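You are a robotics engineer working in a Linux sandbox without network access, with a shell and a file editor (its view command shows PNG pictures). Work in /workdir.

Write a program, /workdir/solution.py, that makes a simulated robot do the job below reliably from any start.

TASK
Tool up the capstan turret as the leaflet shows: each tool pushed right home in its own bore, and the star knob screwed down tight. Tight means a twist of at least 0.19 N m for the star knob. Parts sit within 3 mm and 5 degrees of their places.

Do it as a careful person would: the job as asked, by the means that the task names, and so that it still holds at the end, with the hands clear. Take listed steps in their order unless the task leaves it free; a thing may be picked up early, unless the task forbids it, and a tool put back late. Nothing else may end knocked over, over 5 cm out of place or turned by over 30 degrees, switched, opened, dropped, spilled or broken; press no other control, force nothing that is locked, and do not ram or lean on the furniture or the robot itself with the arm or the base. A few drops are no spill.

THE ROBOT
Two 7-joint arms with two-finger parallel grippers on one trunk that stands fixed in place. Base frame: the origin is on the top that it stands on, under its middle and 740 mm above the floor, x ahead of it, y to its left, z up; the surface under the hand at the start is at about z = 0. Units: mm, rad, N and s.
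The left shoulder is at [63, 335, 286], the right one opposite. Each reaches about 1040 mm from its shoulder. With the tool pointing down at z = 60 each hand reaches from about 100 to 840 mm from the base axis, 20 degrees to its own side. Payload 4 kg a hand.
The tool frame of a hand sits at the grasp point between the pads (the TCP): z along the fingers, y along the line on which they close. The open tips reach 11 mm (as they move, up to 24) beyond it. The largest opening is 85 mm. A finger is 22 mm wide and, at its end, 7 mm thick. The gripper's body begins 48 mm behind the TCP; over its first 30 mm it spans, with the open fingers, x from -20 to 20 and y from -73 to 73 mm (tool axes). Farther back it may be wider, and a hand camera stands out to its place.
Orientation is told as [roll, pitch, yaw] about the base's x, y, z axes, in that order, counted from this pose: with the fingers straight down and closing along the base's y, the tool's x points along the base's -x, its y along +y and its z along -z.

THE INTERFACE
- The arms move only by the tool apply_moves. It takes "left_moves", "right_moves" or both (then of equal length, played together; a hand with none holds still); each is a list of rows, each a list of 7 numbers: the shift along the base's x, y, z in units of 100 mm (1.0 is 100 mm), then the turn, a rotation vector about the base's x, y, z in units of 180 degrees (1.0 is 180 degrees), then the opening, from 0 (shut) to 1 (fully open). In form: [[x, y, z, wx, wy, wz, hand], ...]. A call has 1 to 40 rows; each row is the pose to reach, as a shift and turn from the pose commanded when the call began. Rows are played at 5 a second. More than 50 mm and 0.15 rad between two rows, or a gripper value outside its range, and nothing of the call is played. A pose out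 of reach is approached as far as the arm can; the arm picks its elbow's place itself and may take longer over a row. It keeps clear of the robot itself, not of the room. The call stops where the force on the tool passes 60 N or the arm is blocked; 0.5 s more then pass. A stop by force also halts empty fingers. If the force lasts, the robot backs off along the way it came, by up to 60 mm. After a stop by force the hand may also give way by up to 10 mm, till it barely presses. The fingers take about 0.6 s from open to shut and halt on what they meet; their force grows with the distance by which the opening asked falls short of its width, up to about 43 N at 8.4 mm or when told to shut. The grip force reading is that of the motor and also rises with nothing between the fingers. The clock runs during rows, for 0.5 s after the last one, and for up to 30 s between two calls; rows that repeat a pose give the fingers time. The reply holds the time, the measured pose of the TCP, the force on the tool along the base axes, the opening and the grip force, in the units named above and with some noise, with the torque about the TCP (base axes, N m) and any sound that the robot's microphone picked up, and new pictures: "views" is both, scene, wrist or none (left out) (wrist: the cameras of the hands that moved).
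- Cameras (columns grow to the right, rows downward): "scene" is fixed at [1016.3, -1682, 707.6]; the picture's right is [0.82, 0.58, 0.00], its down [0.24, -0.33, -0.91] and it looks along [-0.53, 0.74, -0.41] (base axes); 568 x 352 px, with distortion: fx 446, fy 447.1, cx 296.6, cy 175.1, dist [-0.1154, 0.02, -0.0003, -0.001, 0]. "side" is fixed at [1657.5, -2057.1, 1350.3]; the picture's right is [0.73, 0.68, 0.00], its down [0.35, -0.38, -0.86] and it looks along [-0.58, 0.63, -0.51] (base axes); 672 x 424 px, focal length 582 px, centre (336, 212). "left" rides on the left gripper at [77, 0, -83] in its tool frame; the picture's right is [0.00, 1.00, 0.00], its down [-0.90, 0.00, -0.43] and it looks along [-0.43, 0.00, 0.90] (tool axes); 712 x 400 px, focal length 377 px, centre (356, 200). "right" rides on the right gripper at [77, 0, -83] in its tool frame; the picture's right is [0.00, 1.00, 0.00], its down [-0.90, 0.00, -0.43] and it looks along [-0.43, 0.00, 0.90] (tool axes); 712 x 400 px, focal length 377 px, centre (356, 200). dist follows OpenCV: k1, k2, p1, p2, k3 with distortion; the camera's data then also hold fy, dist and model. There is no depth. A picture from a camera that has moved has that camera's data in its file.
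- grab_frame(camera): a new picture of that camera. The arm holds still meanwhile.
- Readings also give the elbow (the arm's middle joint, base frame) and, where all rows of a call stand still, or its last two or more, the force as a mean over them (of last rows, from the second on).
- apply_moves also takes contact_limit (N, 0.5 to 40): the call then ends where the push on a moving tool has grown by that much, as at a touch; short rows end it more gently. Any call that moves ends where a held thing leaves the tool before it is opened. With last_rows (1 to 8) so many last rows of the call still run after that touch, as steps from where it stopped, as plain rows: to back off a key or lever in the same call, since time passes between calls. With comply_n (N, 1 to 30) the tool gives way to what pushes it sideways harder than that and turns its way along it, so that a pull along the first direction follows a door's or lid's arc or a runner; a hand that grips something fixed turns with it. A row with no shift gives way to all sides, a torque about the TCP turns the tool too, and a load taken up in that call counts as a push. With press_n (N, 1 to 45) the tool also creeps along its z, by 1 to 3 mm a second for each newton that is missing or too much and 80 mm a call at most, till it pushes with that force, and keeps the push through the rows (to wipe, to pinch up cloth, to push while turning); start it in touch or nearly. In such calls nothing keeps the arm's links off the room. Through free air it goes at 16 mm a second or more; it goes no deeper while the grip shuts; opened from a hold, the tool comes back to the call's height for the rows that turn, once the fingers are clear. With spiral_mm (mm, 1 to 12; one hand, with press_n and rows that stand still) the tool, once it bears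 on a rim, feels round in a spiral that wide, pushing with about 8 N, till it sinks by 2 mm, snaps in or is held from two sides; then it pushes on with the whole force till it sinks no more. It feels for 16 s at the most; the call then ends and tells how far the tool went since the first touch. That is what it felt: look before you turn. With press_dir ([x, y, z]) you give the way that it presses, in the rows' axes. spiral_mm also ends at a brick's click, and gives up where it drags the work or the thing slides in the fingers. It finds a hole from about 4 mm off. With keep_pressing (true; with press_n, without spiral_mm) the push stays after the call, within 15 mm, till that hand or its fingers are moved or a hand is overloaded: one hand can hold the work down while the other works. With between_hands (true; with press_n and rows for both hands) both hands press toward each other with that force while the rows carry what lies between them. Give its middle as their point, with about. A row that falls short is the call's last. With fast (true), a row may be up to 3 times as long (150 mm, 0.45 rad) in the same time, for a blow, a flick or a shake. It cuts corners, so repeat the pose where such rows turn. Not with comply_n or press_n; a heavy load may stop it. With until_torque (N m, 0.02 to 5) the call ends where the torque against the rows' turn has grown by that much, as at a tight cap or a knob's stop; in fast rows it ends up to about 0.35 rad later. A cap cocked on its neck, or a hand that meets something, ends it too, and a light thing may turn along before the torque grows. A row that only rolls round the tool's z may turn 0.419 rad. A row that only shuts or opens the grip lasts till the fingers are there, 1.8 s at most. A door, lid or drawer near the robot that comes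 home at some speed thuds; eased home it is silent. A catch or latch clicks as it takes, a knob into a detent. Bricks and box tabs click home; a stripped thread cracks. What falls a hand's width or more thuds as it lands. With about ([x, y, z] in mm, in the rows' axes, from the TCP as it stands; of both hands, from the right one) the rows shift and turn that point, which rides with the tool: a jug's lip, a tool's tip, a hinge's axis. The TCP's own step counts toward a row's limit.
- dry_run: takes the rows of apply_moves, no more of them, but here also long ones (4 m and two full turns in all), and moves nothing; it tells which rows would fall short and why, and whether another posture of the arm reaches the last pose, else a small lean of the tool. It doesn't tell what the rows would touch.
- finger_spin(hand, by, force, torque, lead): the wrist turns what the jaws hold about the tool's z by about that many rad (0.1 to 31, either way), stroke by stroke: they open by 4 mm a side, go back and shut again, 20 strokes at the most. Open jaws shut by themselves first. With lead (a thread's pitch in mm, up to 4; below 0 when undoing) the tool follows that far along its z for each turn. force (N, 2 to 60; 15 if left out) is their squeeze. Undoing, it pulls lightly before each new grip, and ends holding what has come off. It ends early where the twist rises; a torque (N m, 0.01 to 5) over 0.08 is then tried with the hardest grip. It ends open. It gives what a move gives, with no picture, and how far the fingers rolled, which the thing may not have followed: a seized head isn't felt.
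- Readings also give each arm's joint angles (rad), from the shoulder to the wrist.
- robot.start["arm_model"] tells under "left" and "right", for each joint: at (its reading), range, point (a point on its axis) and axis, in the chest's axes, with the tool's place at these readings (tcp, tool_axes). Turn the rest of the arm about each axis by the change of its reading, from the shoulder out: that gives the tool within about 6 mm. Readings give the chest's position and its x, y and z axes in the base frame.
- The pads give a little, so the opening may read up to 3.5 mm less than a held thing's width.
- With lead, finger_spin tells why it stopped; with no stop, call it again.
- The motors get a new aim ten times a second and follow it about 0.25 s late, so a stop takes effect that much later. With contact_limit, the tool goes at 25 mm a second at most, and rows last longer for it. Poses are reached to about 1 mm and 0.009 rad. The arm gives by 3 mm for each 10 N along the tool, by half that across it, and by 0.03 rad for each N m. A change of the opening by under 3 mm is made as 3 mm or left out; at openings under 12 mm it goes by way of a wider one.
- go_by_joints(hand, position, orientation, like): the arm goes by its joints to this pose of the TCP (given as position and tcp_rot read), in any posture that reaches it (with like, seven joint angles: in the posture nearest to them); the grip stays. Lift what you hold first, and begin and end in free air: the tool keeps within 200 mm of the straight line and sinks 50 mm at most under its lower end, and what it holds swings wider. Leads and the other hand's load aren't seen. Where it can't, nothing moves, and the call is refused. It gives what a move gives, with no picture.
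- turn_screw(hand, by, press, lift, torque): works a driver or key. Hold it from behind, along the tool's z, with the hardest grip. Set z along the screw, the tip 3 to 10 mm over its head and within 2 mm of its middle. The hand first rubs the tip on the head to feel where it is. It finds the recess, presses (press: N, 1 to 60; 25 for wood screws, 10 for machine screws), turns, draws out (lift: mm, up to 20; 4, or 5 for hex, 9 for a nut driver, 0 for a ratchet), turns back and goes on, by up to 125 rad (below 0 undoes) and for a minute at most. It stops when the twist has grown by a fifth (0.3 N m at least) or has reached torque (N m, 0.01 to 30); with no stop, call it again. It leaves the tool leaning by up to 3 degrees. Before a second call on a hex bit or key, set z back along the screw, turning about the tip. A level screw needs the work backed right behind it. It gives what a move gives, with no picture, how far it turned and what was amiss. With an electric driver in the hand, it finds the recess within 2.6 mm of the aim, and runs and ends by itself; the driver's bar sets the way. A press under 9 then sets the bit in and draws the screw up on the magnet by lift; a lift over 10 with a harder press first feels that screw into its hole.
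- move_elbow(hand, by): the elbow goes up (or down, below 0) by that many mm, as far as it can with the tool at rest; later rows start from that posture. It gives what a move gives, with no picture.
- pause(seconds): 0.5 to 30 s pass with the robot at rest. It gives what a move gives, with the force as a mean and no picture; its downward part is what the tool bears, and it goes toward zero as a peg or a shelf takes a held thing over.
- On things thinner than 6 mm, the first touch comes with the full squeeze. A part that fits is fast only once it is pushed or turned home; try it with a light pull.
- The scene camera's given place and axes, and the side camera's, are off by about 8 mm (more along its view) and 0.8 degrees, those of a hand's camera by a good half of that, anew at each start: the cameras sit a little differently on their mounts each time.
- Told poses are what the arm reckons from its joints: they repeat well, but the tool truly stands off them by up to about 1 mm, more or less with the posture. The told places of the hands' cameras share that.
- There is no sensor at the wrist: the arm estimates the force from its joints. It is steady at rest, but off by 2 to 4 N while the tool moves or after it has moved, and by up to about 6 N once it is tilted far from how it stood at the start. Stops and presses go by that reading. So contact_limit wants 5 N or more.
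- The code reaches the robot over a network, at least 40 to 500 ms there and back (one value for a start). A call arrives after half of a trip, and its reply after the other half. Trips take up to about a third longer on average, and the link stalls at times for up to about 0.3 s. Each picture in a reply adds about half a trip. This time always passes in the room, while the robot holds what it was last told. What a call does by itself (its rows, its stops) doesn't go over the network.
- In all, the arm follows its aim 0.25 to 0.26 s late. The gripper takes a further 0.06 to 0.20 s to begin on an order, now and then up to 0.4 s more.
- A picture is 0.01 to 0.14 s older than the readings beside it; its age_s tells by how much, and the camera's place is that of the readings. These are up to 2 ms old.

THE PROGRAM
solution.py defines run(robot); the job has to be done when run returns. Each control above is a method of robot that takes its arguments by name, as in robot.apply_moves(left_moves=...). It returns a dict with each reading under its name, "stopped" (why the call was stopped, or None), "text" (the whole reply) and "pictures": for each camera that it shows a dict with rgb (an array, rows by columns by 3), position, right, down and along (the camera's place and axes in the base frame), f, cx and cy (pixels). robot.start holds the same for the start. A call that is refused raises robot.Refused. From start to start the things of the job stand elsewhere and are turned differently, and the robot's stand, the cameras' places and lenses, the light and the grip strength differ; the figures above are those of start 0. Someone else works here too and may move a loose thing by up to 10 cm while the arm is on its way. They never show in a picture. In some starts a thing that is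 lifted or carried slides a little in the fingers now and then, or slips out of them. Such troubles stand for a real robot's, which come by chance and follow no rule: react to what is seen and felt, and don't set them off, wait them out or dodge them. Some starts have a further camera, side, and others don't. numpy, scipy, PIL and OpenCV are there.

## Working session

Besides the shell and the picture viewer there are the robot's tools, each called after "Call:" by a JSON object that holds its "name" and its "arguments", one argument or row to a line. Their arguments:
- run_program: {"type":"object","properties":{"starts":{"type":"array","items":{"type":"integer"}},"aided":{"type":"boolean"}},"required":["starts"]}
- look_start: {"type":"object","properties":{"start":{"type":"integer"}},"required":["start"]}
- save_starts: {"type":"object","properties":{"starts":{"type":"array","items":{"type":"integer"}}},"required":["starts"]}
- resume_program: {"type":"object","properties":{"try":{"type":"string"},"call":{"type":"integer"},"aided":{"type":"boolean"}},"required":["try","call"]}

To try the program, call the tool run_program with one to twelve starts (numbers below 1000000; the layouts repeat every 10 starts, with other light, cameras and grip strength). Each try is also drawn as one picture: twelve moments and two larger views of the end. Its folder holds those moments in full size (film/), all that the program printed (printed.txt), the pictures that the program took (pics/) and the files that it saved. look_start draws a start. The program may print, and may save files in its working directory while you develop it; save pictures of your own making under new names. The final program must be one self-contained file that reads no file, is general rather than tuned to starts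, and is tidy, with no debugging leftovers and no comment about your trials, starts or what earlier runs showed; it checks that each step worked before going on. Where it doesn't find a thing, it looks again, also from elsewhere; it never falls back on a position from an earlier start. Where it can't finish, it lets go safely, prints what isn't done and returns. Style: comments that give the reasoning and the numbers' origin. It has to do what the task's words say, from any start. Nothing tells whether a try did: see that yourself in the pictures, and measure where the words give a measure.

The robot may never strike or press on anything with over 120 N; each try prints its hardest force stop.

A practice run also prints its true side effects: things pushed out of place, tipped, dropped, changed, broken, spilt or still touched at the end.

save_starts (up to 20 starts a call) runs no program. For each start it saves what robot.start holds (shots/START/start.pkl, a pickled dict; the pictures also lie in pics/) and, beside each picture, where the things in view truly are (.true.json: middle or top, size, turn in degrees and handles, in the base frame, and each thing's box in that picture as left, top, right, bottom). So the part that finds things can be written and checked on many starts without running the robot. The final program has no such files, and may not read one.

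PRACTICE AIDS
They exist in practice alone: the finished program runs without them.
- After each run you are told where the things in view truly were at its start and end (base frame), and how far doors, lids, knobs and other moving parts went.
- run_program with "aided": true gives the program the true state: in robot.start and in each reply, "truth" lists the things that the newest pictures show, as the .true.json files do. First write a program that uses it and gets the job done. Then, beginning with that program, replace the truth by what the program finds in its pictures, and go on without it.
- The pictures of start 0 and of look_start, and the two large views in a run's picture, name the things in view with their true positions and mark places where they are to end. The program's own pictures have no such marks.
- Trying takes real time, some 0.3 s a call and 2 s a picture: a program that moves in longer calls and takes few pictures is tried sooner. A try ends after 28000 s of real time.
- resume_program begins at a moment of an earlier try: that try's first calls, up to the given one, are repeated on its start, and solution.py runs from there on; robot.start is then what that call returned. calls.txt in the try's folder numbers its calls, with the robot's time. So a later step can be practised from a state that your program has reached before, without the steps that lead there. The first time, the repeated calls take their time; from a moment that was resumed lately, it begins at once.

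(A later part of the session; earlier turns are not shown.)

```bash
cd /workdir && cat src/h_plan.py src/i_hands.py
```

```text
# ------------------------------------------------------------------- planning
# A grasp is the frame of the held thing in the hand's tool frame.

HOVER = 85.0  # lifts what is held over the clutter
SLACK = 10.0  # how much wider than a thing the fingers are as they come and go
READY = 20.0  # the shank's end waits this far from the turret, where the camera sees past its edge
FORK = 76.0  # the fingers' opening for hauling the turret
GIVE = 14.0  # how far the arm lags behind its command under the 20 N that this takes

Plan = namedtuple("Plan", "grasp path posture goal")


def width_of(name):
    return STAR_FLATS + 1 if name == KNOB else 2 * TOOLS[name].radius


def working_balls(name):
    """The hand, both shut on this thing and as far open as it gets beside it."""
    shut, wide = hand_balls(width_of(name)), hand_balls(width_of(name) + SLACK)
    return np.vstack([wide, shut[shut[:, 2] > finger_tip(width_of(name)) - 6]])


def leaning(hands):
    return np.arccos(np.clip(-hands[..., 2, 2], -1, 1))


def grasps(name, frame, anyhow=False):
    """Ways to hold a thing that is at this frame, with their costs. The hand may
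    tip about the line on which it closes; the pads hold all the same. anyhow:
    also those that will only do to bring a tool out of a corner."""
    if name in TOOLS:
        # The pads must stay 9 mm clear of the shoulder, for the fingers' links
        # to pass the turret. The camera has to be on the shank's side to watch it.
        places = [s for s in (20, 25, 30) if s <= TOOLS[name].body - 8]
        options = (places, (7, 10, 13, 16), np.arange(-48, 49, 8), np.arange(-24, 25, 12), [0])
        if anyhow:
            options = ([4, 12, *places], (4, 8, 13), np.arange(-48, 49, 12), np.arange(-27, 28, 9), (0, 180))
        s, depth, pitch, roll, yaw = (v.ravel() for v in np.meshgrid(*options))
        if anyhow:  # the pads' lower corners alone may reach below the tool's axis
            depth = depth - 10 * np.abs(np.sin(np.radians(pitch)))
        base = along(frame[:3, 3], frame[:3, 0]) @ pose(np.outer(s, X), about(X, np.radians(roll)))
        costs = np.abs(s - 20) / 10 + ((16 - depth) / 7) ** 2 + (roll / 24) ** 2 + yaw / 180
    else:
        options = ((8, 12), np.arange(-48, 49, 8), np.arange(0, 360, 30))
        depth, pitch, yaw = (v.ravel() for v in np.meshgrid(*options))
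        upward = about(X, np.pi * (frame[2, 2] < 0))  # the star is the same either way up
        base = frame @ pose(STAR_MIDDLE * Z, upward @ about(Z, np.radians(yaw)))
        # Across the knob's flats each pad lies on two lobes; across its tips on one.
        costs, yaw = (depth.max() - depth) / 3 + 3 * (yaw % 60 == 0), 0 * yaw
    axes = about(Y, np.radians(pitch)) @ about(Z, np.radians(yaw)) @ FINGERS_DOWN
    hands = base @ pose(axes=axes) @ pose(np.outer(depth - finger_tip(width_of(name)), Z))
    return inverse(hands) @ frame, costs + (pitch / 25) ** 2


def descents(hands):
    """Paths from above down to these poses, along the plane of the pads."""
    across = hands[..., :3, 1]
    up = unit(Z - across * across[..., 2:])
    return np.stack([shifted(hands, up * height) for height in (HOVER, 40, 15, 0)], -3)


def insertions(hands, seats):
    """Down before the bore, in along it, and up again."""
    back = seats[..., :3, 0] * (SHANK_LENGTH + READY)
    halfway = shifted(hands, back / 2)[..., None, :, :]
    return np.concatenate([descents(shifted(hands, back)), halfway, descents(hands)[..., ::-1, :, :]], -3)


def screwings(hands, _):
    """Down onto the stud, with room for the strokes of the wrist to either side."""
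    strokes = hands[..., None, :, :] @ pose(axes=about(Z, np.array([0, -0.5, -1, 0, 0.5, 1])))
    paths = np.concatenate([descents(shifted(hands, (STUD_TOP - HEX_TOP + READY) * Z)), strokes], -3)
    return np.where(leaning(hands)[..., None, None, None] < 0.06, paths, pose(1e4 * Z))


def set_downs(hands, _):
    return np.concatenate([descents(shifted(hands, 10 * Z)), hands[..., None, :, :]], -3)


# Where a held thing may go: its frames there, their costs, and paths(hands, frames).
# Each path begins with a descent; its pose number ENTRY is where the fine work starts.
Goals = namedtuple("Goals", "frames costs paths")
ENTRY = 3


def rolled(name, frames, costs, paths):
    """Goals for a tool at these frames. A round one may have rolled any way; the
    knurler's wheels are best level at once, else it is turned in its bore later."""
    rolls = np.radians(np.arange(0, 360, 12) if name == KNURLER else np.arange(-48, 49, 12))
    off = np.abs(wrap(rolls, np.pi)) * (name == KNURLER)
    frames = frames[:, None] @ pose(axes=about(X, rolls))
    return Goals(frames.reshape(-1, 4, 4), np.add.outer(costs, 4 * (off > 0.01) + 3 * off).ravel(), paths)


def bore_goals(turret, name):
    return rolled(name, seat(turret, name)[None], [0], insertions)


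def rest_goals(arm, name, spots, costs, solids):
    """Ways to lie at these spots, such that the plainest grasp can take it again."""
    frames = pose(spots[:, None], about(Z, np.arange(12) * np.pi / 6)).reshape(-1, 4, 4)
    held, plain = grasps(name, pose())
    paths = descents(shifted(frames, 8 * Z) @ inverse(held[plain.argmin()]))
    costs = np.repeat(costs, 12) + arm.rate(paths, solids, working_balls(name), 0)[0]
    best = np.argsort(costs)[:min(np.isfinite(costs).sum(), 36)]
    if name == KNOB:
        return Goals(frames[best], costs[best], set_downs)
    return rolled(name, frames[best], costs[best], set_downs)


def righting_goals(spots, costs):
    """For a knob that lies on its back: on its edge and leaning toward the hub, it topples the right way."""
    spins, leans = about(Z, np.arange(12) * np.pi / 6), np.radians([50, 65, 80])
    axes = spins[:, None, None] @ about(Y, leans)[:, None] @ about(Z, np.arange(6) * np.pi / 3)
    frames = pose(spots[:, None, None, None] + (STAR_R + 2) * Z, axes) @ pose(-STAR_MIDDLE * Z)
    costs = costs[:, None, None, None] + np.zeros(axes.shape[:-2]) + 5 * leans[:, None]
    return Goals(frames.reshape(-1, 4, 4), costs.ravel(), set_downs)


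def stud_goals(turret):
    spins = np.arange(12) * np.pi / 6
    return Goals(turret @ pose(HEX_TOP * Z, about(Z, spins)), 0 * spins, screwings)


def pair(arm, name, held, costs, goals, solids):
    """The best of these grasps for bringing a thing to one of the goals, as
    the plan at that goal. None if there is none."""
    hands = goals.frames @ inverse(held)[:, None]
    # A rolled hand dips one finger, which is worse than a tipped one.
    rough = costs[:, None] + goals.costs + leaning(hands) ** 2 + (hands[..., 2, 1] / 0.4) ** 2
    rough[(leaning(hands) > 1.25) | (np.abs(hands[..., 2, 1]) > 0.5)] = np.inf
    order = np.argsort(rough, axis=None)[:min(np.isfinite(rough).sum(), 3000)]
    for first in range(0, len(order), 150):
        i, j = np.unravel_index(order[first:first + 150], rough.shape)
        paths = goals.paths(hands[i, j], goals.frames[j])
        cost, q = arm.rate(paths, solids, working_balls(name), 2)
        k = np.argmin(cost + rough[i, j])
        if np.isfinite(cost[k]):
            return Plan(held[i[k]], paths[k], q[k], goals.frames[j[k]])
    return None


def plan_pick(arm, name, frame, goals, solids):
    """How to pick a part up so that it can be brought to one of the goals."""
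    held, costs = grasps(name, frame, anyhow=goals.paths is set_downs)
    paths = descents(frame @ inverse(held))
    cost, q = arm.rate(paths, solids, working_balls(name), 1.5)
    some = np.argsort(cost + costs)[:min(np.isfinite(cost).sum(), 400)]
    found = pair(arm, name, held[some], (cost + costs)[some], goals, solids)
    if found is None:
        return None
    k = np.abs(held - found.grasp).sum((1, 2)).argmin()
    return Plan(held[k], paths[k], q[k], found.goal)


def plan_shove(arm, name, start, end, solids, riding):
    """How to take hold of a thing, move it straight to `end` and leave it
    there. The solids in `riding` go along with it."""
    held, costs = grasps(name, start)
    if name == KNOB:  # only its flats pass on a twist
        held, costs = held[costs < 3], costs[costs < 3]
    down, way = descents(start @ inverse(held)), between(start, end, 40, 0.2) @ inverse(held)[:, None]
    paths = np.concatenate([down, way, descents(way[:, -1])[:, -2::-1]], 1)
    cost, q = arm.rate(paths, solids, working_balls(name), 1.5)
    cost[clearance(riding, down, working_balls(name)).min(1) < 3] = np.inf
    k = np.argmin(cost + costs)
    return Plan(held[k], paths[k], q[k], end) if np.isfinite(cost[k]) else None


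def plan_haul(arm, turret, shift, solids):
    """How to move the turret with the open fingers as a fork behind a corner of its
    hexagon. The pads alone would slide off it; so far apart, they also keep it from turning."""
    corners = [turret @ pose(axes=about(Z, (k + 0.5) * np.pi / 3)) for k in range(6)]
    corner = max(corners, key=lambda frame: frame[:3, 0] @ shift)
    touch = np.array([(FORK / 2 * np.sin(np.pi / 6) - HEX_FLAT) / np.cos(np.pi / 6), 0, HEX_TOP])
    pitch, yaw = (v.ravel() for v in np.meshgrid(np.radians(np.arange(8, 49, 4)), (0, np.pi)))
    # The pads' edges, 11 mm off their middle, meet the hexagon's rim 16 mm above their tips.
    hands = corner @ pose(touch, about(Y, pitch)) @ pose([-11, 0, finger_tip(FORK) - 16], about(Z, yaw) @ FINGERS_DOWN)
    first, last = shifted(hands, -6 * corner[:3, 0]), shifted(hands, shift + GIVE * unit(shift))
    paths = np.concatenate([descents(first), last[:, None], descents(shifted(first, shift))[:, ::-1]], 1)
    cost, q = arm.rate(paths, solids, hand_balls(FORK), 3)
    k = np.argmin(cost + 2 * pitch)
    return Plan(inverse(hands[k]) @ turret, paths[k], q[k], shifted(turret, shift)) if np.isfinite(cost[k]) else None


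def accessible(arm, name, turret, solids):
    """Whether the hand gets this part to its place, when tipped 24 degrees at most."""
    goals = bore_goals(turret, name) if name in TOOLS else stud_goals(turret)
    held, costs = grasps(name, seat(turret, name) if name in TOOLS else goals.frames[0])
    return pair(arm, name, held[costs < 1], costs[costs < 1], goals, solids) is not None


# A part may slip from the fingers at any time. The less it falls, the less it bounces
# and rolls, so it is carried low and slowly, round things and away from the bench's edges.

MARGIN = 12.0  # to all that is passed: the part may slide by 4 mm, and the boards' ribs are as high


def skim(hands, solids, balls):
    """How far the lowest point must be over the bench for these poses to be clear
    (infinite where no height will do), and the height of the TCP over that point."""
    depths = hands[:, 2, 3] - (place(hands, balls[:, :3])[..., 2] - balls[:, 3]).min(-1)
    lifts = np.full(len(hands), np.inf)
    for lift in np.arange(MARGIN + 2, 140, 12):
        rest = np.flatnonzero(np.isinf(lifts))
        if len(rest):
            lifted = shifted(hands[rest], np.outer(lift + depths[rest] - hands[rest, 2, 3], Z))
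            lifts[rest[clearance(solids, lifted, balls, MARGIN + 1) > MARGIN]] = lift
    return lifts, depths


def direct_way(arm, start, end, posture):
    """Poses on the straight way, with the hand turning the way round that its joints allow."""
    across = arm.model.forward(np.linspace(arm.joints, posture, 30))[0][:, :2, 1]
    yaw = wrap(np.diff(np.arctan2(across[:, 1], across[:, 0]))).sum()
    shift, tilt = difference(start, pose(end[:3, 3], about(Z, -yaw) @ end[:3, :3]))
    # Ten more than the way needs leave room for going aside.
    t = np.linspace(0, 1, int(max(np.linalg.norm(shift) / 30, abs(yaw) / 0.25)) + 10)[:, None]
    return pose(start[:3, 3] + t * shift, about(Z, t[:, 0] * yaw) @ turn(t * tilt) @ start[:3, :3])


def plan_carry(arm, plan, solids, balls, inland):
    """Poses from where the hand is to the plan's entry, or None. inland(points)
    tells how far they are from the bench's edges."""
    solids, ends = solids + [arm.column], []
    for rising in (descents(arm.aim)[-2::-1], plan.path[ENTRY::-1]):
        clear = np.append(clearance(solids, rising[:-1], balls) > MARGIN, True)
        ends.append(rising[clear.argmax()])
    # Each pose of the direct way may be moved aside; the cheapest chain is found stage by stage.
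    steps = np.arange(-180, 181, 30)
    asides = grid(steps, steps, 0)
    hands = shifted(direct_way(arm, *ends, plan.posture)[:, None], asides)
    risks = 30 * arm.model.postures(hands)[1].min(-1) + 150 * np.clip(1 - inland(hands[..., :3, 3]) / 160, 0, 9) ** 2
    reached = np.isfinite(risks)
    if not reached.any():
        return None
    risks[reached] += 20 + skim(hands[reached], solids, balls[::3])[0]
    near = np.abs(asides - asides[:, None]).max(-1) <= 30
    chain, parents = [len(asides) // 2], []
    totals = np.where(asides.any(1), np.inf, 0)
    for before, now, risk in zip(hands, hands[1:], risks[1:]):
        lengths = np.linalg.norm(now[:, None, :2, 3] - before[:, :2, 3], axis=-1) + 10
        options = np.where(near, totals + lengths * np.minimum(risk, 1e4)[:, None], np.inf)
        parents.append(options.argmin(1))
        totals = options.min(1)
    for parent in parents[::-1]:
        chain.insert(0, parent[chain[0]])
    way = through(hands[np.arange(len(hands)), chain], 10, 0.1)
    lifts, depths = skim(way, solids, balls)
    way[:, 2, 3] = maximum_filter1d(lifts + depths, 5)  # up before a thing, down only after it
    return [ends[0], *way, ends[1]] if np.isfinite(lifts).all() else None


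# ------------------------------------------------------------------- handling

TOUCH = 7.0  # N: a push that stands out from the arm's own error of 2 to 4 N
IN_VIEW = 0.4  # the support of a thing whose edges are where they should be


class Hands:
    """Taking hold of things, carrying them and letting them go."""

    def __init__(self, robot):
        self.arm, self.other = Arm(robot, "right"), Arm(robot, "left")
        self.scout = Scout(robot, self.arm, self.other)
        self.held = self.grasp = self.look = None
        self.keep_off = []  # places that the turret will need

    def balls(self):
        if not self.held:
            return hand_balls(OPEN)
        return np.vstack([hand_balls(width_of(self.held)), carried(part_balls(self.held), self.grasp)])

    def begin(self, planner):
        """Make a plan and go to its start. The robot may turn down a pose that
        the model allows; that one is barred, and the plan is made again."""
        arm = self.arm
        for _ in range(8):
            plan = planner()
            if plan is None:
                break
            if arm.travel(plan.posture, plan.path[0], self.scout.solids() + [CLUTTER], self.balls()):
                arm.settle(plan.path[0])
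                if arm.reaches(plan.path):
                    return plan
            arm.barred.append(plan.path[0])
        return None

    def rise(self):
        self.arm.reach(descents(self.arm.aim)[0])

    def close_on(self, name, frame, grasp):
        """From above a part, with open fingers: see that it is still there, and grip it."""
        arm, scout, picture = self.arm, self.scout, self.scout.shoot()
        found = fit(name, frame, [picture], [1.5, 1.5, 0.3, 0, 0, 0.02], (2.5, 1.5, 0.8),
                    scout.past_turret(frame))
        if found.support < IN_VIEW - 0.05 or np.linalg.norm(difference(frame, found.frame)[0]) > 3:
            raise Trouble(f"the {name} is not where it was")
        hand = found.frame @ inverse(grasp)
        arm.grip(width_of(name) + SLACK)
        arm.move(descents(hand)[0])
        if arm.move(hand, 5, contact_limit=TOUCH + 3) and np.linalg.norm(difference(arm.pose, hand)[0]) > 2.5:
            raise Trouble(f"the fingers met something beside the {name}")
        arm.grip(0)
        if abs(arm.width - width_of(name)) > 5.5:
            arm.grip(width_of(name) + SLACK)
            raise Trouble(f"the fingers did not close on the {name} as they should")
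        self.held, self.grasp = name, inverse(arm.pose) @ found.frame
        self.grasp[1, 3] = grasp[1, 3]  # the pads centre it

    def pick(self, name, goals):
        """Grip a loose part so that it can go to one of the goals. False if no grasp allows that."""
        scout, frame = self.scout, self.scout.loose[name]
        plan = self.begin(lambda: plan_pick(self.arm, name, frame, goals, scout.solids([name])))
        if plan is None:
            return False
        self.close_on(name, frame, plan.grasp)
        del scout.loose[name]
        self.look = scout.held_part(name, self.grasp, scout.shoot()).frame
        return True

    def watch(self, picture):
        """Follow the held part if it has slid. One picture is unsure by a mm along
        its line of sight, so only a clear change from the first look counts."""
        found, points = self.scout.held_part(self.held, self.look, picture), part_balls(self.held)[:, :3]
        if self.arm.width < 3 or found.support < IN_VIEW - 0.05:
            raise Trouble(f"the {self.held} has slipped")
        if np.linalg.norm(place(found.frame, points) - place(self.look, points), axis=1).mean() > 1.5:
            self.grasp, self.look = found.frame @ inverse(self.look) @ self.grasp, found.frame

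    def carry(self, goals):
        """Bring the held part to the entry of one of the goals, and return the plan for that."""
        arm, scout, name = self.arm, self.scout, self.held

        def planner():
            return pair(arm, name, self.grasp[None], np.zeros(1), goals, scout.solids())

        plan = planner()
        # Loose parts are known to 15 mm or so till they have been looked at closely.
        berths = [Rod(at * [1, 1, 0], at + 20 * Z, 65)
                  for at in (middle(other, frame) for other, frame in scout.loose.items())]
        way = plan and plan_carry(arm, plan, scout.solids() + berths, self.balls(), scout.inland)
        if way and arm.reaches([*way[::len(way) // 30 + 1], *plan.path[ENTRY:]]):
            if stopped := arm.move(way, 10):
                raise Trouble(f"the {name} did not get to its place ({stopped})")
        else:  # the arm can't stay low: over everything, then
            if plan:
                self.rise()
                plan = self.begin(planner)
            if plan is None:
                raise Trouble(f"the {name} can't be brought to its place as it is held")
        if arm.move(plan.path[ENTRY], 5, contact_limit=TOUCH + 3):
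            raise Trouble(f"the {name} met something on its way down")
        return plan

    def let_go(self):
        name, self.held = self.held, None
        self.arm.grip(max(self.arm.width + 2, width_of(name)) + SLACK - 2)
        self.rise()
        self.arm.grip(OPEN)

    def resting_places(self, name, near, above=3):
        """Goals a little above free spots; the rest of the way down is felt."""
        scout = self.scout
        spots = scout.free_spots(name, [scout.turret[:3, 3], *self.keep_off])
        if not len(spots):
            raise Trouble(f"there is no room to lay the {name} down")
        costs = np.linalg.norm(spots - near, axis=1) / 200
        if name == KNOB and name in scout.loose and scout.loose[name][2, 2] < 0:
            return righting_goals(spots[np.argsort(costs)[:6]], np.sort(costs)[:6])
        return rest_goals(self.arm, name, spots + above * Z, costs, scout.solids([name]))

    def lower(self, height):
        """Go down till the held part is felt to rest, slowly from this height on, and leave it there."""
        arm = self.arm
        if not arm.move(shifted(arm.aim, -max(height - 12, 0) * Z), 5, contact_limit=TOUCH):
            arm.move(shifted(arm.aim, -50 * Z), 1.3, contact_limit=TOUCH - 1)
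        if arm.width < 3:
            raise Trouble(f"the {self.held} has slipped")
        self.scout.loose[self.held] = arm.pose @ self.grasp
        self.let_go()

    def lay_down(self, goals):
        self.carry(goals)
        self.lower(10)

    def move_aside(self, name):
        """Lay a loose part where it is out of the way and easy to take. False if the fingers can't get at it."""
        goals = self.resting_places(name, self.scout.loose[name][:3, 3])
        if not self.pick(name, goals):
            return False
        self.lay_down(goals)
        return True

    def take_hold(self, name, end, with_turret=False):
        """Grip a part on the turret, to move it to another frame."""
        scout, start = self.scout, self.scout.turret @ self.scout.mounted[name]
        solids = scout.solids([name, TURRET] if with_turret else [name])
        riding = scout.solids([name]) if with_turret else []
        plan = self.begin(lambda: plan_shove(self.arm, name, start, end, solids, riding))
        if plan is None:
            raise Trouble(f"the fingers find no way to the {name}")
        self.close_on(name, start, plan.grasp)

    def recover(self):
        """After a step that failed: get the hand up, empty and open."""
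        arm, name = self.arm, self.held
        arm.aim = arm.pose
        if name:  # fingers that have lost a thing may have halted half way
            arm.move(arm.aim, rest=3)
        if name and (arm.width < 3 or name in self.scout.mounted):
            self.scout.last_seen[name] = (arm.pose @ self.grasp)[:3, 3]
            self.held = None
            arm.grip(width_of(name) + SLACK)
        up = unit(descents(arm.aim)[0, :3, 3] - arm.aim[:3, 3])
        arm.move(shifted(arm.aim, up * np.clip(165 - arm.aim[2, 3], 0, HOVER) * (not self.held)))
        if self.held:
            try:
                self.lay_down(self.resting_places(name, arm.aim[:3, 3], 20))
            except Trouble:
                if not self.held or arm.width < 3:
                    raise
                self.lower(arm.pose[2, 3] - 45)  # wherever it is: better than to let it fall
        arm.grip(OPEN)
```

```bash
cd /workdir && cat src/j_job.py; cat dev_log.py dev_drop.py lg.sh build.py dv.py
```

```text
# -------------------------------------------------------------------- the job

HOME = 1.5  # mm that a part may be seen off its place; 3 are allowed
WHEELS_LEVEL = np.radians(3)  # 5 degrees are allowed
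TIGHT = 0.7  # N m: the knob is then at its stop, well over the 0.19 asked; the reading is good to 0.1
LEFT_OVER = 34.0  # mm that the turret may end from where it stood; 50 are allowed


class Job(Hands):
    def __init__(self, robot):
        super().__init__(robot)
        self.origin = None  # where the turret stood
        self.done = set()

    def retry(self, step, tries):
        """Run a step till it works. Returns whether it did."""
        for _ in range(tries):
            try:
                if not self.scout.turret_sure:
                    self.scout.refit_turret()
                step()
                return True
            except Trouble as why:
                print(f"{why}; trying again")
            for _ in range(3):
                try:
                    self.recover()
                    break
                except Trouble as why:
                    print(f"{why}; trying again")
        return False

    def prepare(self):
        """Park the left hand, out of the right one's way, and look around."""
        park = pose([450, 450, 330], FINGERS_DOWN)
        q, cost = self.other.model.postures(park)
        self.other.travel(q[cost.argmin()], park, [BENCH, *TRUNK, *self.arm.solids()], hand_balls(OPEN))
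        self.scout.survey()
        self.origin = self.scout.turret[:3, 3]

    # The turret isn't fixed, and may stand so close to the arm's own base that the
    # hand can't get at all its bores. It is then drawn out, and pushed back at the end.

    def sweeps(self, shift, solids):
        """Whether the turret would meet one of the solids if it went so far and a little farther."""
        turret, edge = self.scout.turret, np.vstack([rim(*SLIDE[:3], z, 12)[0] for z in (8, 20)])
        way = between(turret, shifted(turret, shift + 10 * unit(shift)), 10, 1)
        return clearance(solids, way, np.pad(edge, ((0, 0), (0, 1)))).min() < 8

    def room_wanted(self):
        """The least shift of the turret after which the hand gets at all of it, or None."""
        scout, arm = self.scout, self.arm
        fixed = scout.solids([TURRET, *scout.loose])

        def roomy(turret):
            return all(accessible(arm, name, turret, fixed + turret_solids(turret)) for name in [*TOOLS, KNOB])

        if roomy(scout.turret):
            return None
        out = unit((scout.turret[:3, 3] - arm.model.shoulder) * [1, 1, 0])
        for distance in range(20, 161, 20):
            for way in about(Z, np.array([0, -0.4, 0.4])) @ out:
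                shift = way * (distance + 10)  # it comes to stand within 10 mm of the aim
                corners = place(scout.turret, grid(SLIDE[:2], [-SLIDE[2], SLIDE[2]], 0)) + shift
                if (not self.sweeps(shift, fixed[1:]) and scout.bare(corners).any()
                        and roomy(shifted(scout.turret, way * distance))):
                    return shift
        return None

    def make_room(self):
        scout, arm = self.scout, self.arm
        for _ in range(3):
            shift = self.room_wanted()
            if shift is None:
                return
            self.keep_off = [scout.turret[:3, 3] + shift]
            for name in list(scout.loose):
                if self.sweeps(shift, part_solids(name, scout.loose[name])):
                    scout.locate(name)
                    self.move_aside(name)
            plan = self.begin(lambda: plan_haul(arm, scout.turret, shift, scout.solids([TURRET])))
            if plan is None:
                raise Trouble("the fingers find no way behind the turret")
            scout.turret_sure = False
            arm.grip(FORK)
            if arm.move(plan.path[3], 5, contact_limit=TOUCH + 3):
                raise Trouble("the fingers met something behind the turret")
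            arm.move(plan.path[4], 4, contact_limit=40)
            scout.turret = shifted(scout.turret, (difference(plan.path[3], arm.pose)[0] - 6 * unit(shift)) * [1, 1, 0])
            arm.move(shifted(arm.aim, -20 * unit(shift)))
            arm.aim = arm.pose
            self.rise()
            arm.grip(OPEN)
            scout.refit_turret()

    def put_back(self):
        """Push the turret back by its own tools. Each is pushed along its bore, so it stays
        home; the two that point most nearly the right way make up any direction."""
        scout, arm = self.scout, self.arm
        for _ in range(4):
            offset = (scout.turret[:3, 3] - self.origin) * [1, 1, 0]
            if np.linalg.norm(offset) < LEFT_OVER + 9 or len(self.done) <= len(TOOLS):
                return
            back = offset - LEFT_OVER * unit(offset)
            names = sorted(TOOLS, key=lambda name: -seat(scout.turret, name)[:3, 0] @ back)[:2]
            shares = np.linalg.solve(np.transpose([seat(scout.turret, name)[:2, 0] for name in names]), back[:2])
            name, start = names[shares.argmax()], seat(scout.turret, names[shares.argmax()])
            shift = -start[:3, 0] * shares.max()
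            self.take_hold(name, shifted(scout.turret @ scout.mounted[name], shift), with_turret=True)
            scout.turret_sure, before = False, arm.pose
            arm.move(shifted(arm.aim, shift + GIVE * unit(shift)), 3, contact_limit=30)
            scout.turret = shifted(scout.turret, difference(before, arm.pose)[0] * [1, 1, 0])
            arm.move(arm.pose)  # takes the load off before the fingers open
            self.let_go()
            scout.refit_turret()

    def fetch(self, name, goals):
        """Grip a part for these goals, by way of a better place if need be.
        False if it turns out to have stayed in its place on the turret."""
        scout = self.scout
        for _ in range(4):
            scout.locate(name)
            if scout.caught(name):
                return False
            if self.pick(name, goals):
                return True
            if not accessible(self.arm, name, scout.turret, scout.solids([name])):
                crowded = goals.frames[0] @ pose(60 * X)
            elif self.move_aside(name):
                continue
            else:
                crowded = scout.loose[name]
            apart = {other: np.linalg.norm((frame - crowded)[:2, 3]) for other, frame in scout.loose.items()
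                     if other != name}
            other = min(apart, key=apart.get, default=None)
            if other is None or apart[other] > 150:
                break
            scout.locate(other)
            self.move_aside(other)
        raise Trouble(f"no grasp brings the {name} to its place")

    def aim_at(self, goal):
        """Look at the held part and the turret in one picture, so that the errors of
        camera and arm drop out. Returns where a goal on the turret is seen."""
        scout, picture = self.scout, self.scout.shoot()
        self.watch(picture)
        found = scout.turret_in([picture], self.held, self.grasp)
        if len(found.matches[0].points) < 45:  # the camera looks past it
            return goal
        if found.support < IN_VIEW:
            scout.turret_sure = False
            raise Trouble("the turret is not where it was")
        return found.frame @ inverse(scout.turret) @ goal

    def gap(self, goal):
        """How far the held tool is, along its axis, from this frame."""
        return (inverse(goal) @ self.arm.pose @ self.grasp)[0, 3]

    def advance(self, goal, gap, step, force):
        """Push the held tool along its bore, to this gap or till the force has grown so much."""
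        self.arm.move(shifted(self.arm.aim, goal[:3, 0] * (gap - self.gap(goal))), step, contact_limit=force)

    def insert(self, name):
        """Bring the held tool before its bore and push it in."""
        arm, goal = self.arm, self.carry(bore_goals(self.scout.turret, name)).goal

        def hand(gap):
            return goal @ pose(gap * X) @ inverse(self.grasp)

        goal = self.aim_at(goal)
        arm.settle(hand(SHANK_LENGTH + 4))
        self.advance(goal, 18, 1.5, TOUCH + 1)
        for width in (2.5, 4):
            if self.gap(goal) > 22:  # on the rim, or wedged at the mouth
                arm.move(arm.aim, rest=2, press_n=10, spiral_mm=width, press_dir=(-goal[:3, 0]).tolist())
        if self.gap(goal) > 22:
            arm.move(hand(SHANK_LENGTH + READY))
            self.scout.turret_sure = False
            raise Trouble(f"the {name} did not find its bore")
        self.scout.mounted[name] = inverse(self.scout.turret) @ goal
        self.push_home(goal)

    def push_home(self, goal):
        """Push the held tool in till its shoulder bears. The last mm go slowly, for
        a stop comes 0.25 s late and the turret slides at about 16 N."""
        if self.gap(goal) > 4:
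            self.advance(goal, 3, 3, TOUCH + 4)
        self.advance(goal, -4, 0.6, TOUCH + 2)
        self.let_go()

    def offsets(self, name):
        """How far a part stands off its place, and the slant of the knurler's wheels."""
        if name == KNOB:
            return self.scout.mounted[name][2, 3] - HEX_TOP, 0
        off = inverse(seat(pose(), name)) @ self.scout.mounted[name]
        return off[0, 3], wrap(np.arctan2(off[2, 1], off[1, 1]), np.pi) * (name == KNURLER)

    def inspect(self, name):
        """Look at a part on the turret from two sides, and return its offsets."""
        scout, pictures = self.scout, []
        frame = scout.turret @ scout.mounted[name]
        for _ in range(2):  # the knurler's wheels and the knob's height show best at a slant
            side = frame[:3, 0] * (2 if name in (KNURLER, KNOB) else 0.5)
            pictures.append(scout.view(middle(name, frame), 180, pictures, side, turned=name == KNOB))
        found = scout.turret_in(pictures)
        if found.support < IN_VIEW:
            scout.turret_sure = False
            raise Trouble("the turret is not where it was")
        scout.turret = found.frame
        support, scout.mounted[name] = scout.mounted_part(name, pictures)
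        if support < IN_VIEW:
            del scout.mounted[name]
            scout.last_seen[name] = frame[:3, 3]
            raise Trouble(f"the {name} is not in its place")
        return self.offsets(name)

    def fit_tool(self, name):
        scout = self.scout
        if name not in scout.mounted and self.fetch(name, bore_goals(scout.turret, name)):
            self.insert(name)
        for _ in range(6):
            gap, slant = self.inspect(name)
            if gap < HOME and abs(slant) < WHEELS_LEVEL:
                self.done.add(name)
                return
            turned = scout.turret @ scout.mounted[name] @ pose(axes=about(X, -np.clip(slant, -0.7, 0.7)))
            home = turned @ pose(-gap * X)
            self.take_hold(name, home)
            self.arm.move(turned @ inverse(self.grasp), 6)
            self.push_home(home)
        raise Trouble(f"the {name} does not go home")

    def fit_tools(self):
        scout, failures = self.scout, dict.fromkeys(TOOLS, 0)
        while todo := [name for name in TOOLS if name not in self.done and failures[name] < 7]:
            # One that was lost goes first, then those next to the turret: they may be in the others' way.
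            name = min(todo, key=lambda name: (name not in scout.last_seen, failures[name], np.linalg.norm(
                scout.loose.get(name, pose(1e4 * Z))[:3, 3] - scout.turret[:3, 3])))
            failures[name] += not self.retry(lambda: self.fit_tool(name), 1)

    def set_knob(self):
        """Bring the held knob over the stud and lower it till it is felt to sit there."""
        scout, arm = self.scout, self.arm
        goal = self.carry(stud_goals(scout.turret)).goal

        def hand(height):
            return shifted(goal, (STUD_TOP - HEX_TOP + height) * Z) @ inverse(self.grasp)

        goal = self.aim_at(goal)
        arm.settle(hand(5))
        arm.move(hand(-4), 1, contact_limit=TOUCH - 1)
        scout.mounted[KNOB] = inverse(scout.turret) @ goal

    def spin(self):
        """Run the held knob down its thread: 5 turns, of which a call makes about 2."""
        arm = self.arm
        for _ in range(4):
            if "twist" in arm.call("finger_spin", hand=arm.side, by=25, force=20, torque=0.3, lead=THREAD_PITCH)["text"]:
                break
        self.let_go()

    def tighten(self):
        """Turn the knob on in small steps. Returns whether the wrist has felt it come tight."""
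        arm = self.arm
        knob, rest = arm.aim @ self.grasp, arm.reading("wrist_torque")[2]
        for angle in np.arange(0.01, 0.35, 0.01):
            arm.move(knob @ pose(axes=about(Z, -angle)) @ inverse(self.grasp), rest=1)
            twist = arm.reading("wrist_torque")[2] - rest
            if twist > TIGHT:
                break
        # The arm gives by 0.03 rad for each N m: take that back before the fingers open.
        arm.move(knob @ pose(axes=about(Z, 0.03 * twist - angle)) @ inverse(self.grasp))
        self.let_go()
        return twist > TIGHT

    def fit_knob(self):
        scout = self.scout
        if KNOB not in scout.mounted and self.fetch(KNOB, stud_goals(scout.turret)):
            self.set_knob()
            self.spin()
        for _ in range(5):
            gap, _ = self.inspect(KNOB)
            self.take_hold(KNOB, scout.turret @ scout.mounted[KNOB] @ pose(axes=about(Z, -0.35)))
            if gap > HOME:
                self.spin()
            elif self.tighten():
                self.done.add(KNOB)
                return
        raise Trouble("the star knob does not come tight")

    def look_over(self):
        """See that all still holds; this also takes the hand well clear."""
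        scout = self.scout
        pictures = scout.refit_turret()
        for name in self.done & set(TOOLS):
            support, frame = scout.mounted_part(name, pictures)
            if support < IN_VIEW - 0.1 or (inverse(seat(pose(), name)) @ frame)[0, 3] > HOME + 0.5:
                self.done.remove(name)
                self.retry(lambda: self.fit_tool(name), 2)
        scout.view(scout.turret[:3, 3] + 70 * Z, 330, turned=True)

    def work(self):
        if self.retry(self.prepare, 2):
            self.retry(self.make_room, 4)
            self.fit_tools()
            self.retry(self.fit_knob, 6)
            self.retry(self.put_back, 3)
            self.retry(self.look_over, 2)


def run(robot):
    job = Job(robot)
    job.work()
    missing = [name for name in [*TOOLS, KNOB] if name not in job.done]
    print("not done: " + ", ".join(missing) if missing else "all six tools are home and the star knob is tight")
import pickle,time,traceback,functools,builtins
np.set_printoptions(suppress=True,precision=2,linewidth=200)
LOG=open('log.txt','w'); DEV={'n':0,'depth':0,'tag':'','truth':{},'job':None}
def now():
    j=DEV['job']; return j.arm.reply.get('time_s',0) if j else 0
def log(*a): LOG.write('%6.1f '%now()+' '*DEV['depth']+' '.join(str(x) for x in a)+'\n'); LOG.flush()
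def print(*a): log('PRINT',*a)
def fr(t):
    if t is None: return None
    return '%s rpy%s'%(t[:3,3].round(1),np.degrees(Rotation.from_matrix(t[:3,:3]).as_euler('xyz')).round(1))
def short(x):
    if isinstance(x,Plan): return 'Plan(grasp %s goal %s)'%(fr(pose(x.grasp[:3,3],FINGERS_DOWN@x.grasp[:3,:3])),fr(x.goal))
    if isinstance(x,Fit): return 'Fit(%.2f %s)'%(x.support,fr(x.frame))
    if isinstance(x,np.ndarray): return fr(x) if x.shape==(4,4) else (x.round(2) if x.size<8 else 'arr%s'%(x.shape,))
    if isinstance(x,(Goals,Picture)) or callable(x): return type(x).__name__
    if isinstance(x,(tuple,list)): return [short(v) for v in x] if len(x)<5 else 'list'
    if isinstance(x,(float,np.floating)): return round(float(x),3)
    return x
def trace(cls,name,enter=True):
    f=getattr(cls,name)
    @functools.wraps(f)
    def g(self,*a,**k):
        if enter: log('>',name,*[short(x) for x in a])
        old=DEV['tag']; DEV['tag']=name if enter else old; DEV['depth']+=1; t0=time.process_time()
        try: r=f(self,*a,**k)
        finally: DEV['depth']-=1; DEV['tag']=old
        if r is not None or not enter: log('<',name,short(r),'cpu %.1f'%(time.process_time()-t0))
        return r
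    setattr(cls,name,g)
for n in 'close_on pick lay_down move_aside take_hold recover let_go'.split(): trace(Hands,n)
trace(Hands,'begin',False); trace(Job,'room_wanted',False)
for n in 'prepare make_room aim_at insert push_home inspect fit_tool set_knob spin tighten put_back look_over'.split():
    if hasattr(Job,n): trace(Job,n)
for n in 'locate search refit_turret'.split(): trace(Scout,n)
for n in 'held_part turret_in mounted_part'.split(): trace(Scout,n,False)
_shoot=Scout.shoot
def shoot(self):
    r=self.robot.grab_frame(camera=self.arm.side); data=r['pictures'][self.arm.side]; j=DEV['job']
    for t in r.get('truth',[]): DEV['truth'][t['name']]=t
    rec=dict(data,truth=r.get('truth'),hand=self.arm.pose,q=self.arm.joints,mount=self.camera.mount,cast=self.camera.cast,level=self.camera.level,turret=self.turret,boards=self.boards,leaflets=self.leaflets,loose=dict(self.loose),mounted=dict(self.mounted),held=j.held,grasp=j.grasp)
    pickle.dump(rec,open('%03d_%s.pkl'%(DEV['n'],DEV['tag']),'wb'))
    log('pic',DEV['n'],*(['TRUTH',*[(t['name'][:8],t['centre'],t['yaw']) for t in r['truth'] if t['name'] in (j.held,'capstan turret')]] if j.held and r.get('truth') else [])); DEV['n']+=1
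    return Picture(data,self.camera,self.screens())
Scout.shoot=shoot
_call=Arm.call
def call(self,control,**k):
    r=_call(self,control,**k); DEV['calls']=DEV.get('calls',0)+1
    opts={a:b for a,b in k.items() if a in('contact_limit','press_n','spiral_mm','by','comply_n','until_torque')}
    if opts or r['stopped'] or DEV['tag'] in('tighten','close_on','make_room','put_back'):
        extra=[l for l in r['text'].split('truth')[0].split('\n') if l and not l.startswith(('left','right','chest','time'))]
        log(control,opts,'p',self.reading('position'),'F',self.reading('contact_force'),'T',self.reading('wrist_torque'),'w',self.width,'|',*extra)
    return r
Arm.call=call
_init=Job.__init__
def init(self,robot): _init(self,robot); DEV['job']=self
Job.__init__=init
_prep=Job.prepare
def prep(self):
    _prep(self); s=self.scout; log('turret',fr(s.turret),'mount',s.camera.mount*[1,1,1,100,100,100],'boards',[fr(b) for b in s.boards],'leaflet',[fr(b) for b in s.leaflets])
    for n,f in s.loose.items(): log('  ',n,fr(f))
Job.prepare=prep
_run=run
def run(robot):
    try: _run(robot)
    except Exception: log(traceback.format_exc()); raise
    finally: log('END cpu %.0f pics %d calls %d'%(time.process_time(),DEV['n'],DEV.get('calls',0)))
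RNG=np.random.default_rng(int(time.time()*1000)%100000); DROPS={}
def drop(self,kind):
    arm=self.arm; name=self.held
    d=heading(RNG.uniform(0,6.28)) if kind!='low' else 0*Z
    if kind=='low': arm.move(shifted(arm.aim,-RNG.uniform(30,80)*Z)); 
    log('DROP',name,kind,'at',(arm.pose@self.grasp)[:3,3].round(),'dir',d.round(1))
    a=arm.aim; arm.opening=arm.width+8; arm.move(shifted(a,d*60),22); arm.opening=0.; arm.move(arm.aim,rest=5); DEV['dropped']=name
    raise Trouble('dev drop')
_pick=Hands.pick
def pick(self,name,goals):
    r=_pick(self,name,goals)
    if r and DROPS.get(name,0)==0: DROPS[name]=1; drop(self,'rise')
    return r
Hands.pick=pick
_aim=Job.aim_at
def aim(self,goal):
    name=self.held
    if DROPS.get(name,0)==1: DROPS[name]=2; drop(self,RNG.choice(['hover','low']) if name!=KNOB else 'hover')
    return _aim(self,goal)
Job.aim_at=aim
_sh=Scout.shoot
def sh(self):
    DEV['truth'].pop(DEV.get('dropped'),None); p=_sh(self); t=DEV['truth'].get(DEV.get('dropped'))
    if t: log('LANDED',t['name'],t['centre'],t['yaw'],t['size']); DEV['dropped']=None
    return p
Scout.shoot=sh
#!/bin/bash
# brief log of a run
grep -v "pic [0-9]*$" $1/log.txt | grep -v "> \(aim_at\|let_go\|pick\|close_on\|inspect\|insert\|push_home\)\|< \(pick\|aim_at\|turret_in\)\|apply_moves {} .* w [0-9.]* |$" | sed 's/the force on the tool changed.*//; s/apply_moves//; s/contact_limit/cl/; s/ cpu [0-9.]*$//' | cut -c1-${2:-170}
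import sys,glob
parts=[open(f).read() for f in sorted(glob.glob('/workdir/src/[a-z]_*.py'))]
extra=[open(f).read() for f in sys.argv[1:]]
open('/workdir/solution.py','w').write((''.join(parts)+'\n\n'.join(extra)).rstrip()+'\n')
import glob,pickle,time,sys
exec(''.join(open(f).read() for f in sorted(glob.glob('/workdir/src/[a-z]_*.py'))))
from pmont import mont
np.set_printoptions(suppress=True,precision=2,linewidth=170)
def load(s,tag='',run='009'):
    return [pickle.load(open(f,'rb'))|{'file':f} for f in sorted(glob.glob(f'/workdir/runs/{run}_start{s}/*{tag}*.pkl'))]
def truth_frame(t):
    yaw=np.radians(t['yaw']); c=np.array(t['centre'])
    if t['name'] in TOOLS: return along(c-heading(yaw)*(t['size'][0]/2-28),heading(yaw))
    if t['name']==KNOB: return pose(c-13*Z,about(Z,yaw))
    if t['name']=='capstan turret': return pose(c*[1,1,0]-25*heading(yaw),about(Z,yaw))
    return pose(c*[1,1,0],about(Z,yaw))
SCREENS=[Rod((60,-330,0),(60,-330,336),48),Rod((60,335,0),(60,335,336),48),*TRUNK[:3]]
def terr(name,fr,t):
    tt=truth_frame(t)
    c=place(fr,np.array([[t['size'][0]/2-28,0,0]]) if name in TOOLS else 13*Z[None])[0]
    dy=wrap(np.arctan2(fr[1,0],fr[0,0])-np.radians(t['yaw']),2*np.pi if name in TOOLS else np.pi/3)
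    return np.r_[c-t['centre'],np.degrees(dy),np.degrees(np.arcsin(fr[2,0]) if name in TOOLS else np.arccos(min(fr[2,2],1)))]
```

```bash
cd /workdir && cat p1.py; echo ------; cat p3.py; echo -----; cat q3.py; echo ----; cat v1.py ed.py; ls runs; ls shots; df -h /workdir | tail -1; free -m
```

```text
exec(open('dv.py').read())
F=pickle.load(open('tmp/fix.pkl','rb')); R=pickle.load(open('tmp/parts.pkl','rb'))
class Rb: pass
def scout(s):
    rb=Rb(); rb.start=pickle.load(open(f'shots/{s}/start.pkl','rb')); arm=Arm(rb,'right'); left=Arm(rb,'left')
    q,c=left.model.postures(pose([450,450,330],FINGERS_DOWN)); left.reply=dict(left.reply); left.reply['left_joint angles']=q[c.argmin()]
    sc=Scout(rb,arm,left); sc.turret=F[s]['turret']; sc.boards=F[s]['boards']; sc.leaflets=F[s]['leaflet'] if s!=18 else [pose([-51,-300,0],about(Z,-.07))]
    sc.loose={n:levelled(n,R[n,s][0],sc.boards) for n in [*TOOLS,KNOB]}
    if s==10: sc.loose[KNOB]=pose([392,-335,12],about(Z,2.09))
    return sc
def desc(name,G):
    H=inverse(G); z=-H[:3,2]
    if name in TOOLS: return 'p%d r%d f%d'%(round(np.degrees(np.arcsin(z[0]))),round(np.degrees(np.arctan2(z[1],z[2]))),H[0,0]>0)
    return 'p%d y%d'%(round(np.degrees(np.arccos(min(z[2],1)))),round(np.degrees(np.arctan2(H[1,1],H[0,1])))%60)
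if __name__=='__main__':
  for s in range(10,20):
    sc=scout(s); arm=sc.arm; t0=time.time(); loose=sc.loose; sc.loose={}; base=sc.solids([TURRET]); sc.loose=loose
    for d in range(0,200,20):
        if roomy(arm,shifted(sc.turret,d*X),base): break
    sc.turret=shifted(sc.turret,d*X); line='%d shift %d %.0fs: '%(s,d,time.time()-t0); t0=time.time()
    for n in sorted(TOOLS,key=lambda n:np.linalg.norm(loose[n][:3,3]-sc.turret[:3,3]))+[KNOB]:
        p=plan_pick(arm,n,sc.loose[n],bore_goals(sc.turret,n) if n in TOOLS else stud_goals(sc.turret),sc.solids([n]))
        line+=n[:5]+' '+(desc(n,p.grasp) if p else 'NONE')+' | '; del sc.loose[n]
        if n in TOOLS: sc.mounted[n]=seat(pose(),n)
    print(line,'%.0fs'%(time.time()-t0))
------
exec(open('p1.py').read().split("if __name__")[0])
def job(s):
    sc=scout(s); j=Job.__new__(Job); j.arm,j.other,j.scout,j.keep_off,j.held=sc.arm,sc.other,sc,[],None
    D=load(s,'survey'); sc.camera.mount=F[s]['mount'] if 'mount' in F[s] else np.zeros(6); sc.overview=[Picture(d,sc.camera,SCREENS) for d in D]
    return j
if __name__=='__main__':
  for s in range(10,20):
    j=job(s); sc=j.scout; arm=j.arm; t0=time.time(); sh=j.room_wanted(); line='%d shift %s %.0fs: '%(s,sh,time.time()-t0); t0=time.time()
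    if sh is not None:
        p=plan_haul(arm,sc.turret,sh,sc.solids([TURRET])); line+='haul %s '%(p and round(np.degrees(leaning(p.path[0])))); sc.turret=shifted(sc.turret,sh)
    for n in sorted(TOOLS,key=lambda n:np.linalg.norm(sc.loose[n][:3,3]-sc.turret[:3,3]))+[KNOB]:
        p=plan_pick(arm,n,sc.loose[n],bore_goals(sc.turret,n) if n in TOOLS else stud_goals(sc.turret),sc.solids([n]))
        if p is None:
            p=plan_pick(arm,n,sc.loose[n],j.resting_places(n,sc.loose[n][:3,3]),sc.solids([n])); line+='*%s'%(p and p.goal[:2,3].round())
        line+=n[:3]+' '+(desc(n,p.grasp) if p else 'NONE')+'|'; del sc.loose[n]
        if n in TOOLS: sc.mounted[n]=seat(pose(),n)
    print(line,'%.0fs'%(time.time()-t0))
-----
exec(open('dv.py').read())
import resource
F=pickle.load(open('tmp/fix.pkl','rb'))
if len(sys.argv)>2: exec(open('runs/016_start20/solution.py').read().split('import pickle,time')[0])
runs=sorted(glob.glob('runs/009_*')+glob.glob('runs/014_*')+glob.glob('runs/016_*'))[int(sys.argv[1])::2]
for r in runs:
    fs=sorted(glob.glob(r+'/*.pkl')); D=[pickle.load(open(f,'rb')) for f in fs if 'survey' in f or 'prepare' in f][:14]; last=pickle.load(open(fs[-1],'rb'))
    cam=Camera(D[0]); cam.mount=last['mount'] if 'mount' in last else F[int(r[-2:])]['mount']; P=[Picture(d,cam,SCREENS) for d in D]; T={}
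    for d in D:
        for t in d['truth']: T.setdefault(t['name'],t)
    sc=Scout.__new__(Scout); sc.turret=truth_frame(T['capstan turret']); sc.loose={}; B=find_fixture(BOARD,P,bench_spots(14,100),2); line=r[5:]+' b%d '%len(B)
    for n in [*TOOLS,KNOB]:
        good,bad,seen=[],[0],0
        for p in P:
            s,f=find_part(n,p,sc.spots(n),B); ok=f is not None and n in T and np.abs(terr(n,f,T[n])[:3]).max()<7 and (n==KNOB or abs(terr(n,f,T[n])[3])<15)
            (good if ok else bad).append(s); seen+=n in T and p.shows(p.pixels(np.array([T[n]['centre']],float)))[0]
            if ok: sc.loose[n]=f
        line+='%s %d/%d %.2f %.2f|'%(n[:3],sum(g>SURE for g in good),seen,max(good,default=0),max(bad))
    print(line,flush=True)
print(resource.getrusage(0).ru_maxrss//1000,'MB')
----
exec(open('dv.py').read())
def draw(p,items,sc=1):
    im=cv2.resize(p.rgb,None,fx=sc,fy=sc,interpolation=cv2.INTER_CUBIC)
    for name,fr in items:
        eye=place(inverse(fr),p.frame()[None,:3,3])[0]
        for u,v in p.pixels(place(fr,outline(name,eye)[0])):
            if -10<u<800 and -10<v<500: cv2.circle(im,(int(((u+.5)*sc-.5)*16),int(((v+.5)*sc-.5)*16)),10,(255,0,255),-1,cv2.LINE_AA,4)
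    return im
def crop(im,uv,sc,h):
    return cv2.getRectSubPix(im,(int(2*h*sc),int(2*h*sc)),(float(uv[0]*sc),float(uv[1]*sc)))
if __name__=="__main__":
    D=load(12); cam=Camera(D[0]); t0=time.time(); P=[Picture(d,cam) for d in D]; print((time.time()-t0)/len(P))
    ims=[]
    for p in (P[0],P[3],P[13],P[-1]):
        k=p.kinds
        ims+=[p.rgb,np.uint8(255*np.stack([k['wood'],k['bench'],k['grey']],-1)),np.uint8(255*np.stack([k['white'],k['light'],k['dark']],-1))]
    mont(ims,'tmp/m.png',3,.7)
def sub(f,a,b):
    s=open(f).read(); assert a in s,(f,a); open(f,'w').write(s.replace(a,b))
def cut(f,a,b,new):
    s=open(f).read(); i=s.index(a); j=s.index(b,i) if b else len(s); open(f,'w').write(s[:i]+new+s[j:])
002_start0
003_start0
004_start0
005_start0
006_start0
007_start0
008_start3
009_start10
009_start11
009_start12
009_start13
009_start14
009_start15
009_start16
009_start17
009_start18
009_start19
010_start14
011_start10
011_start13
011_start15
011_start19
012_start13
013_start13
014_start13
014_start19
015_start13
016_start20
016_start21
016_start22
016_start26
016_start27
016_start28
017_start23
017_start24
017_start25
017_start28
0
1
10
11
12
13
14
15
16
17
18
19
2
3
4
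5
6
7
8
9
/dev/vda        252G  6.5G   75G   8% /
               total        used        free      shared  buff/cache   available
Mem:            3984         358        3464          13         404        3626
Swap:              0           0           0
```

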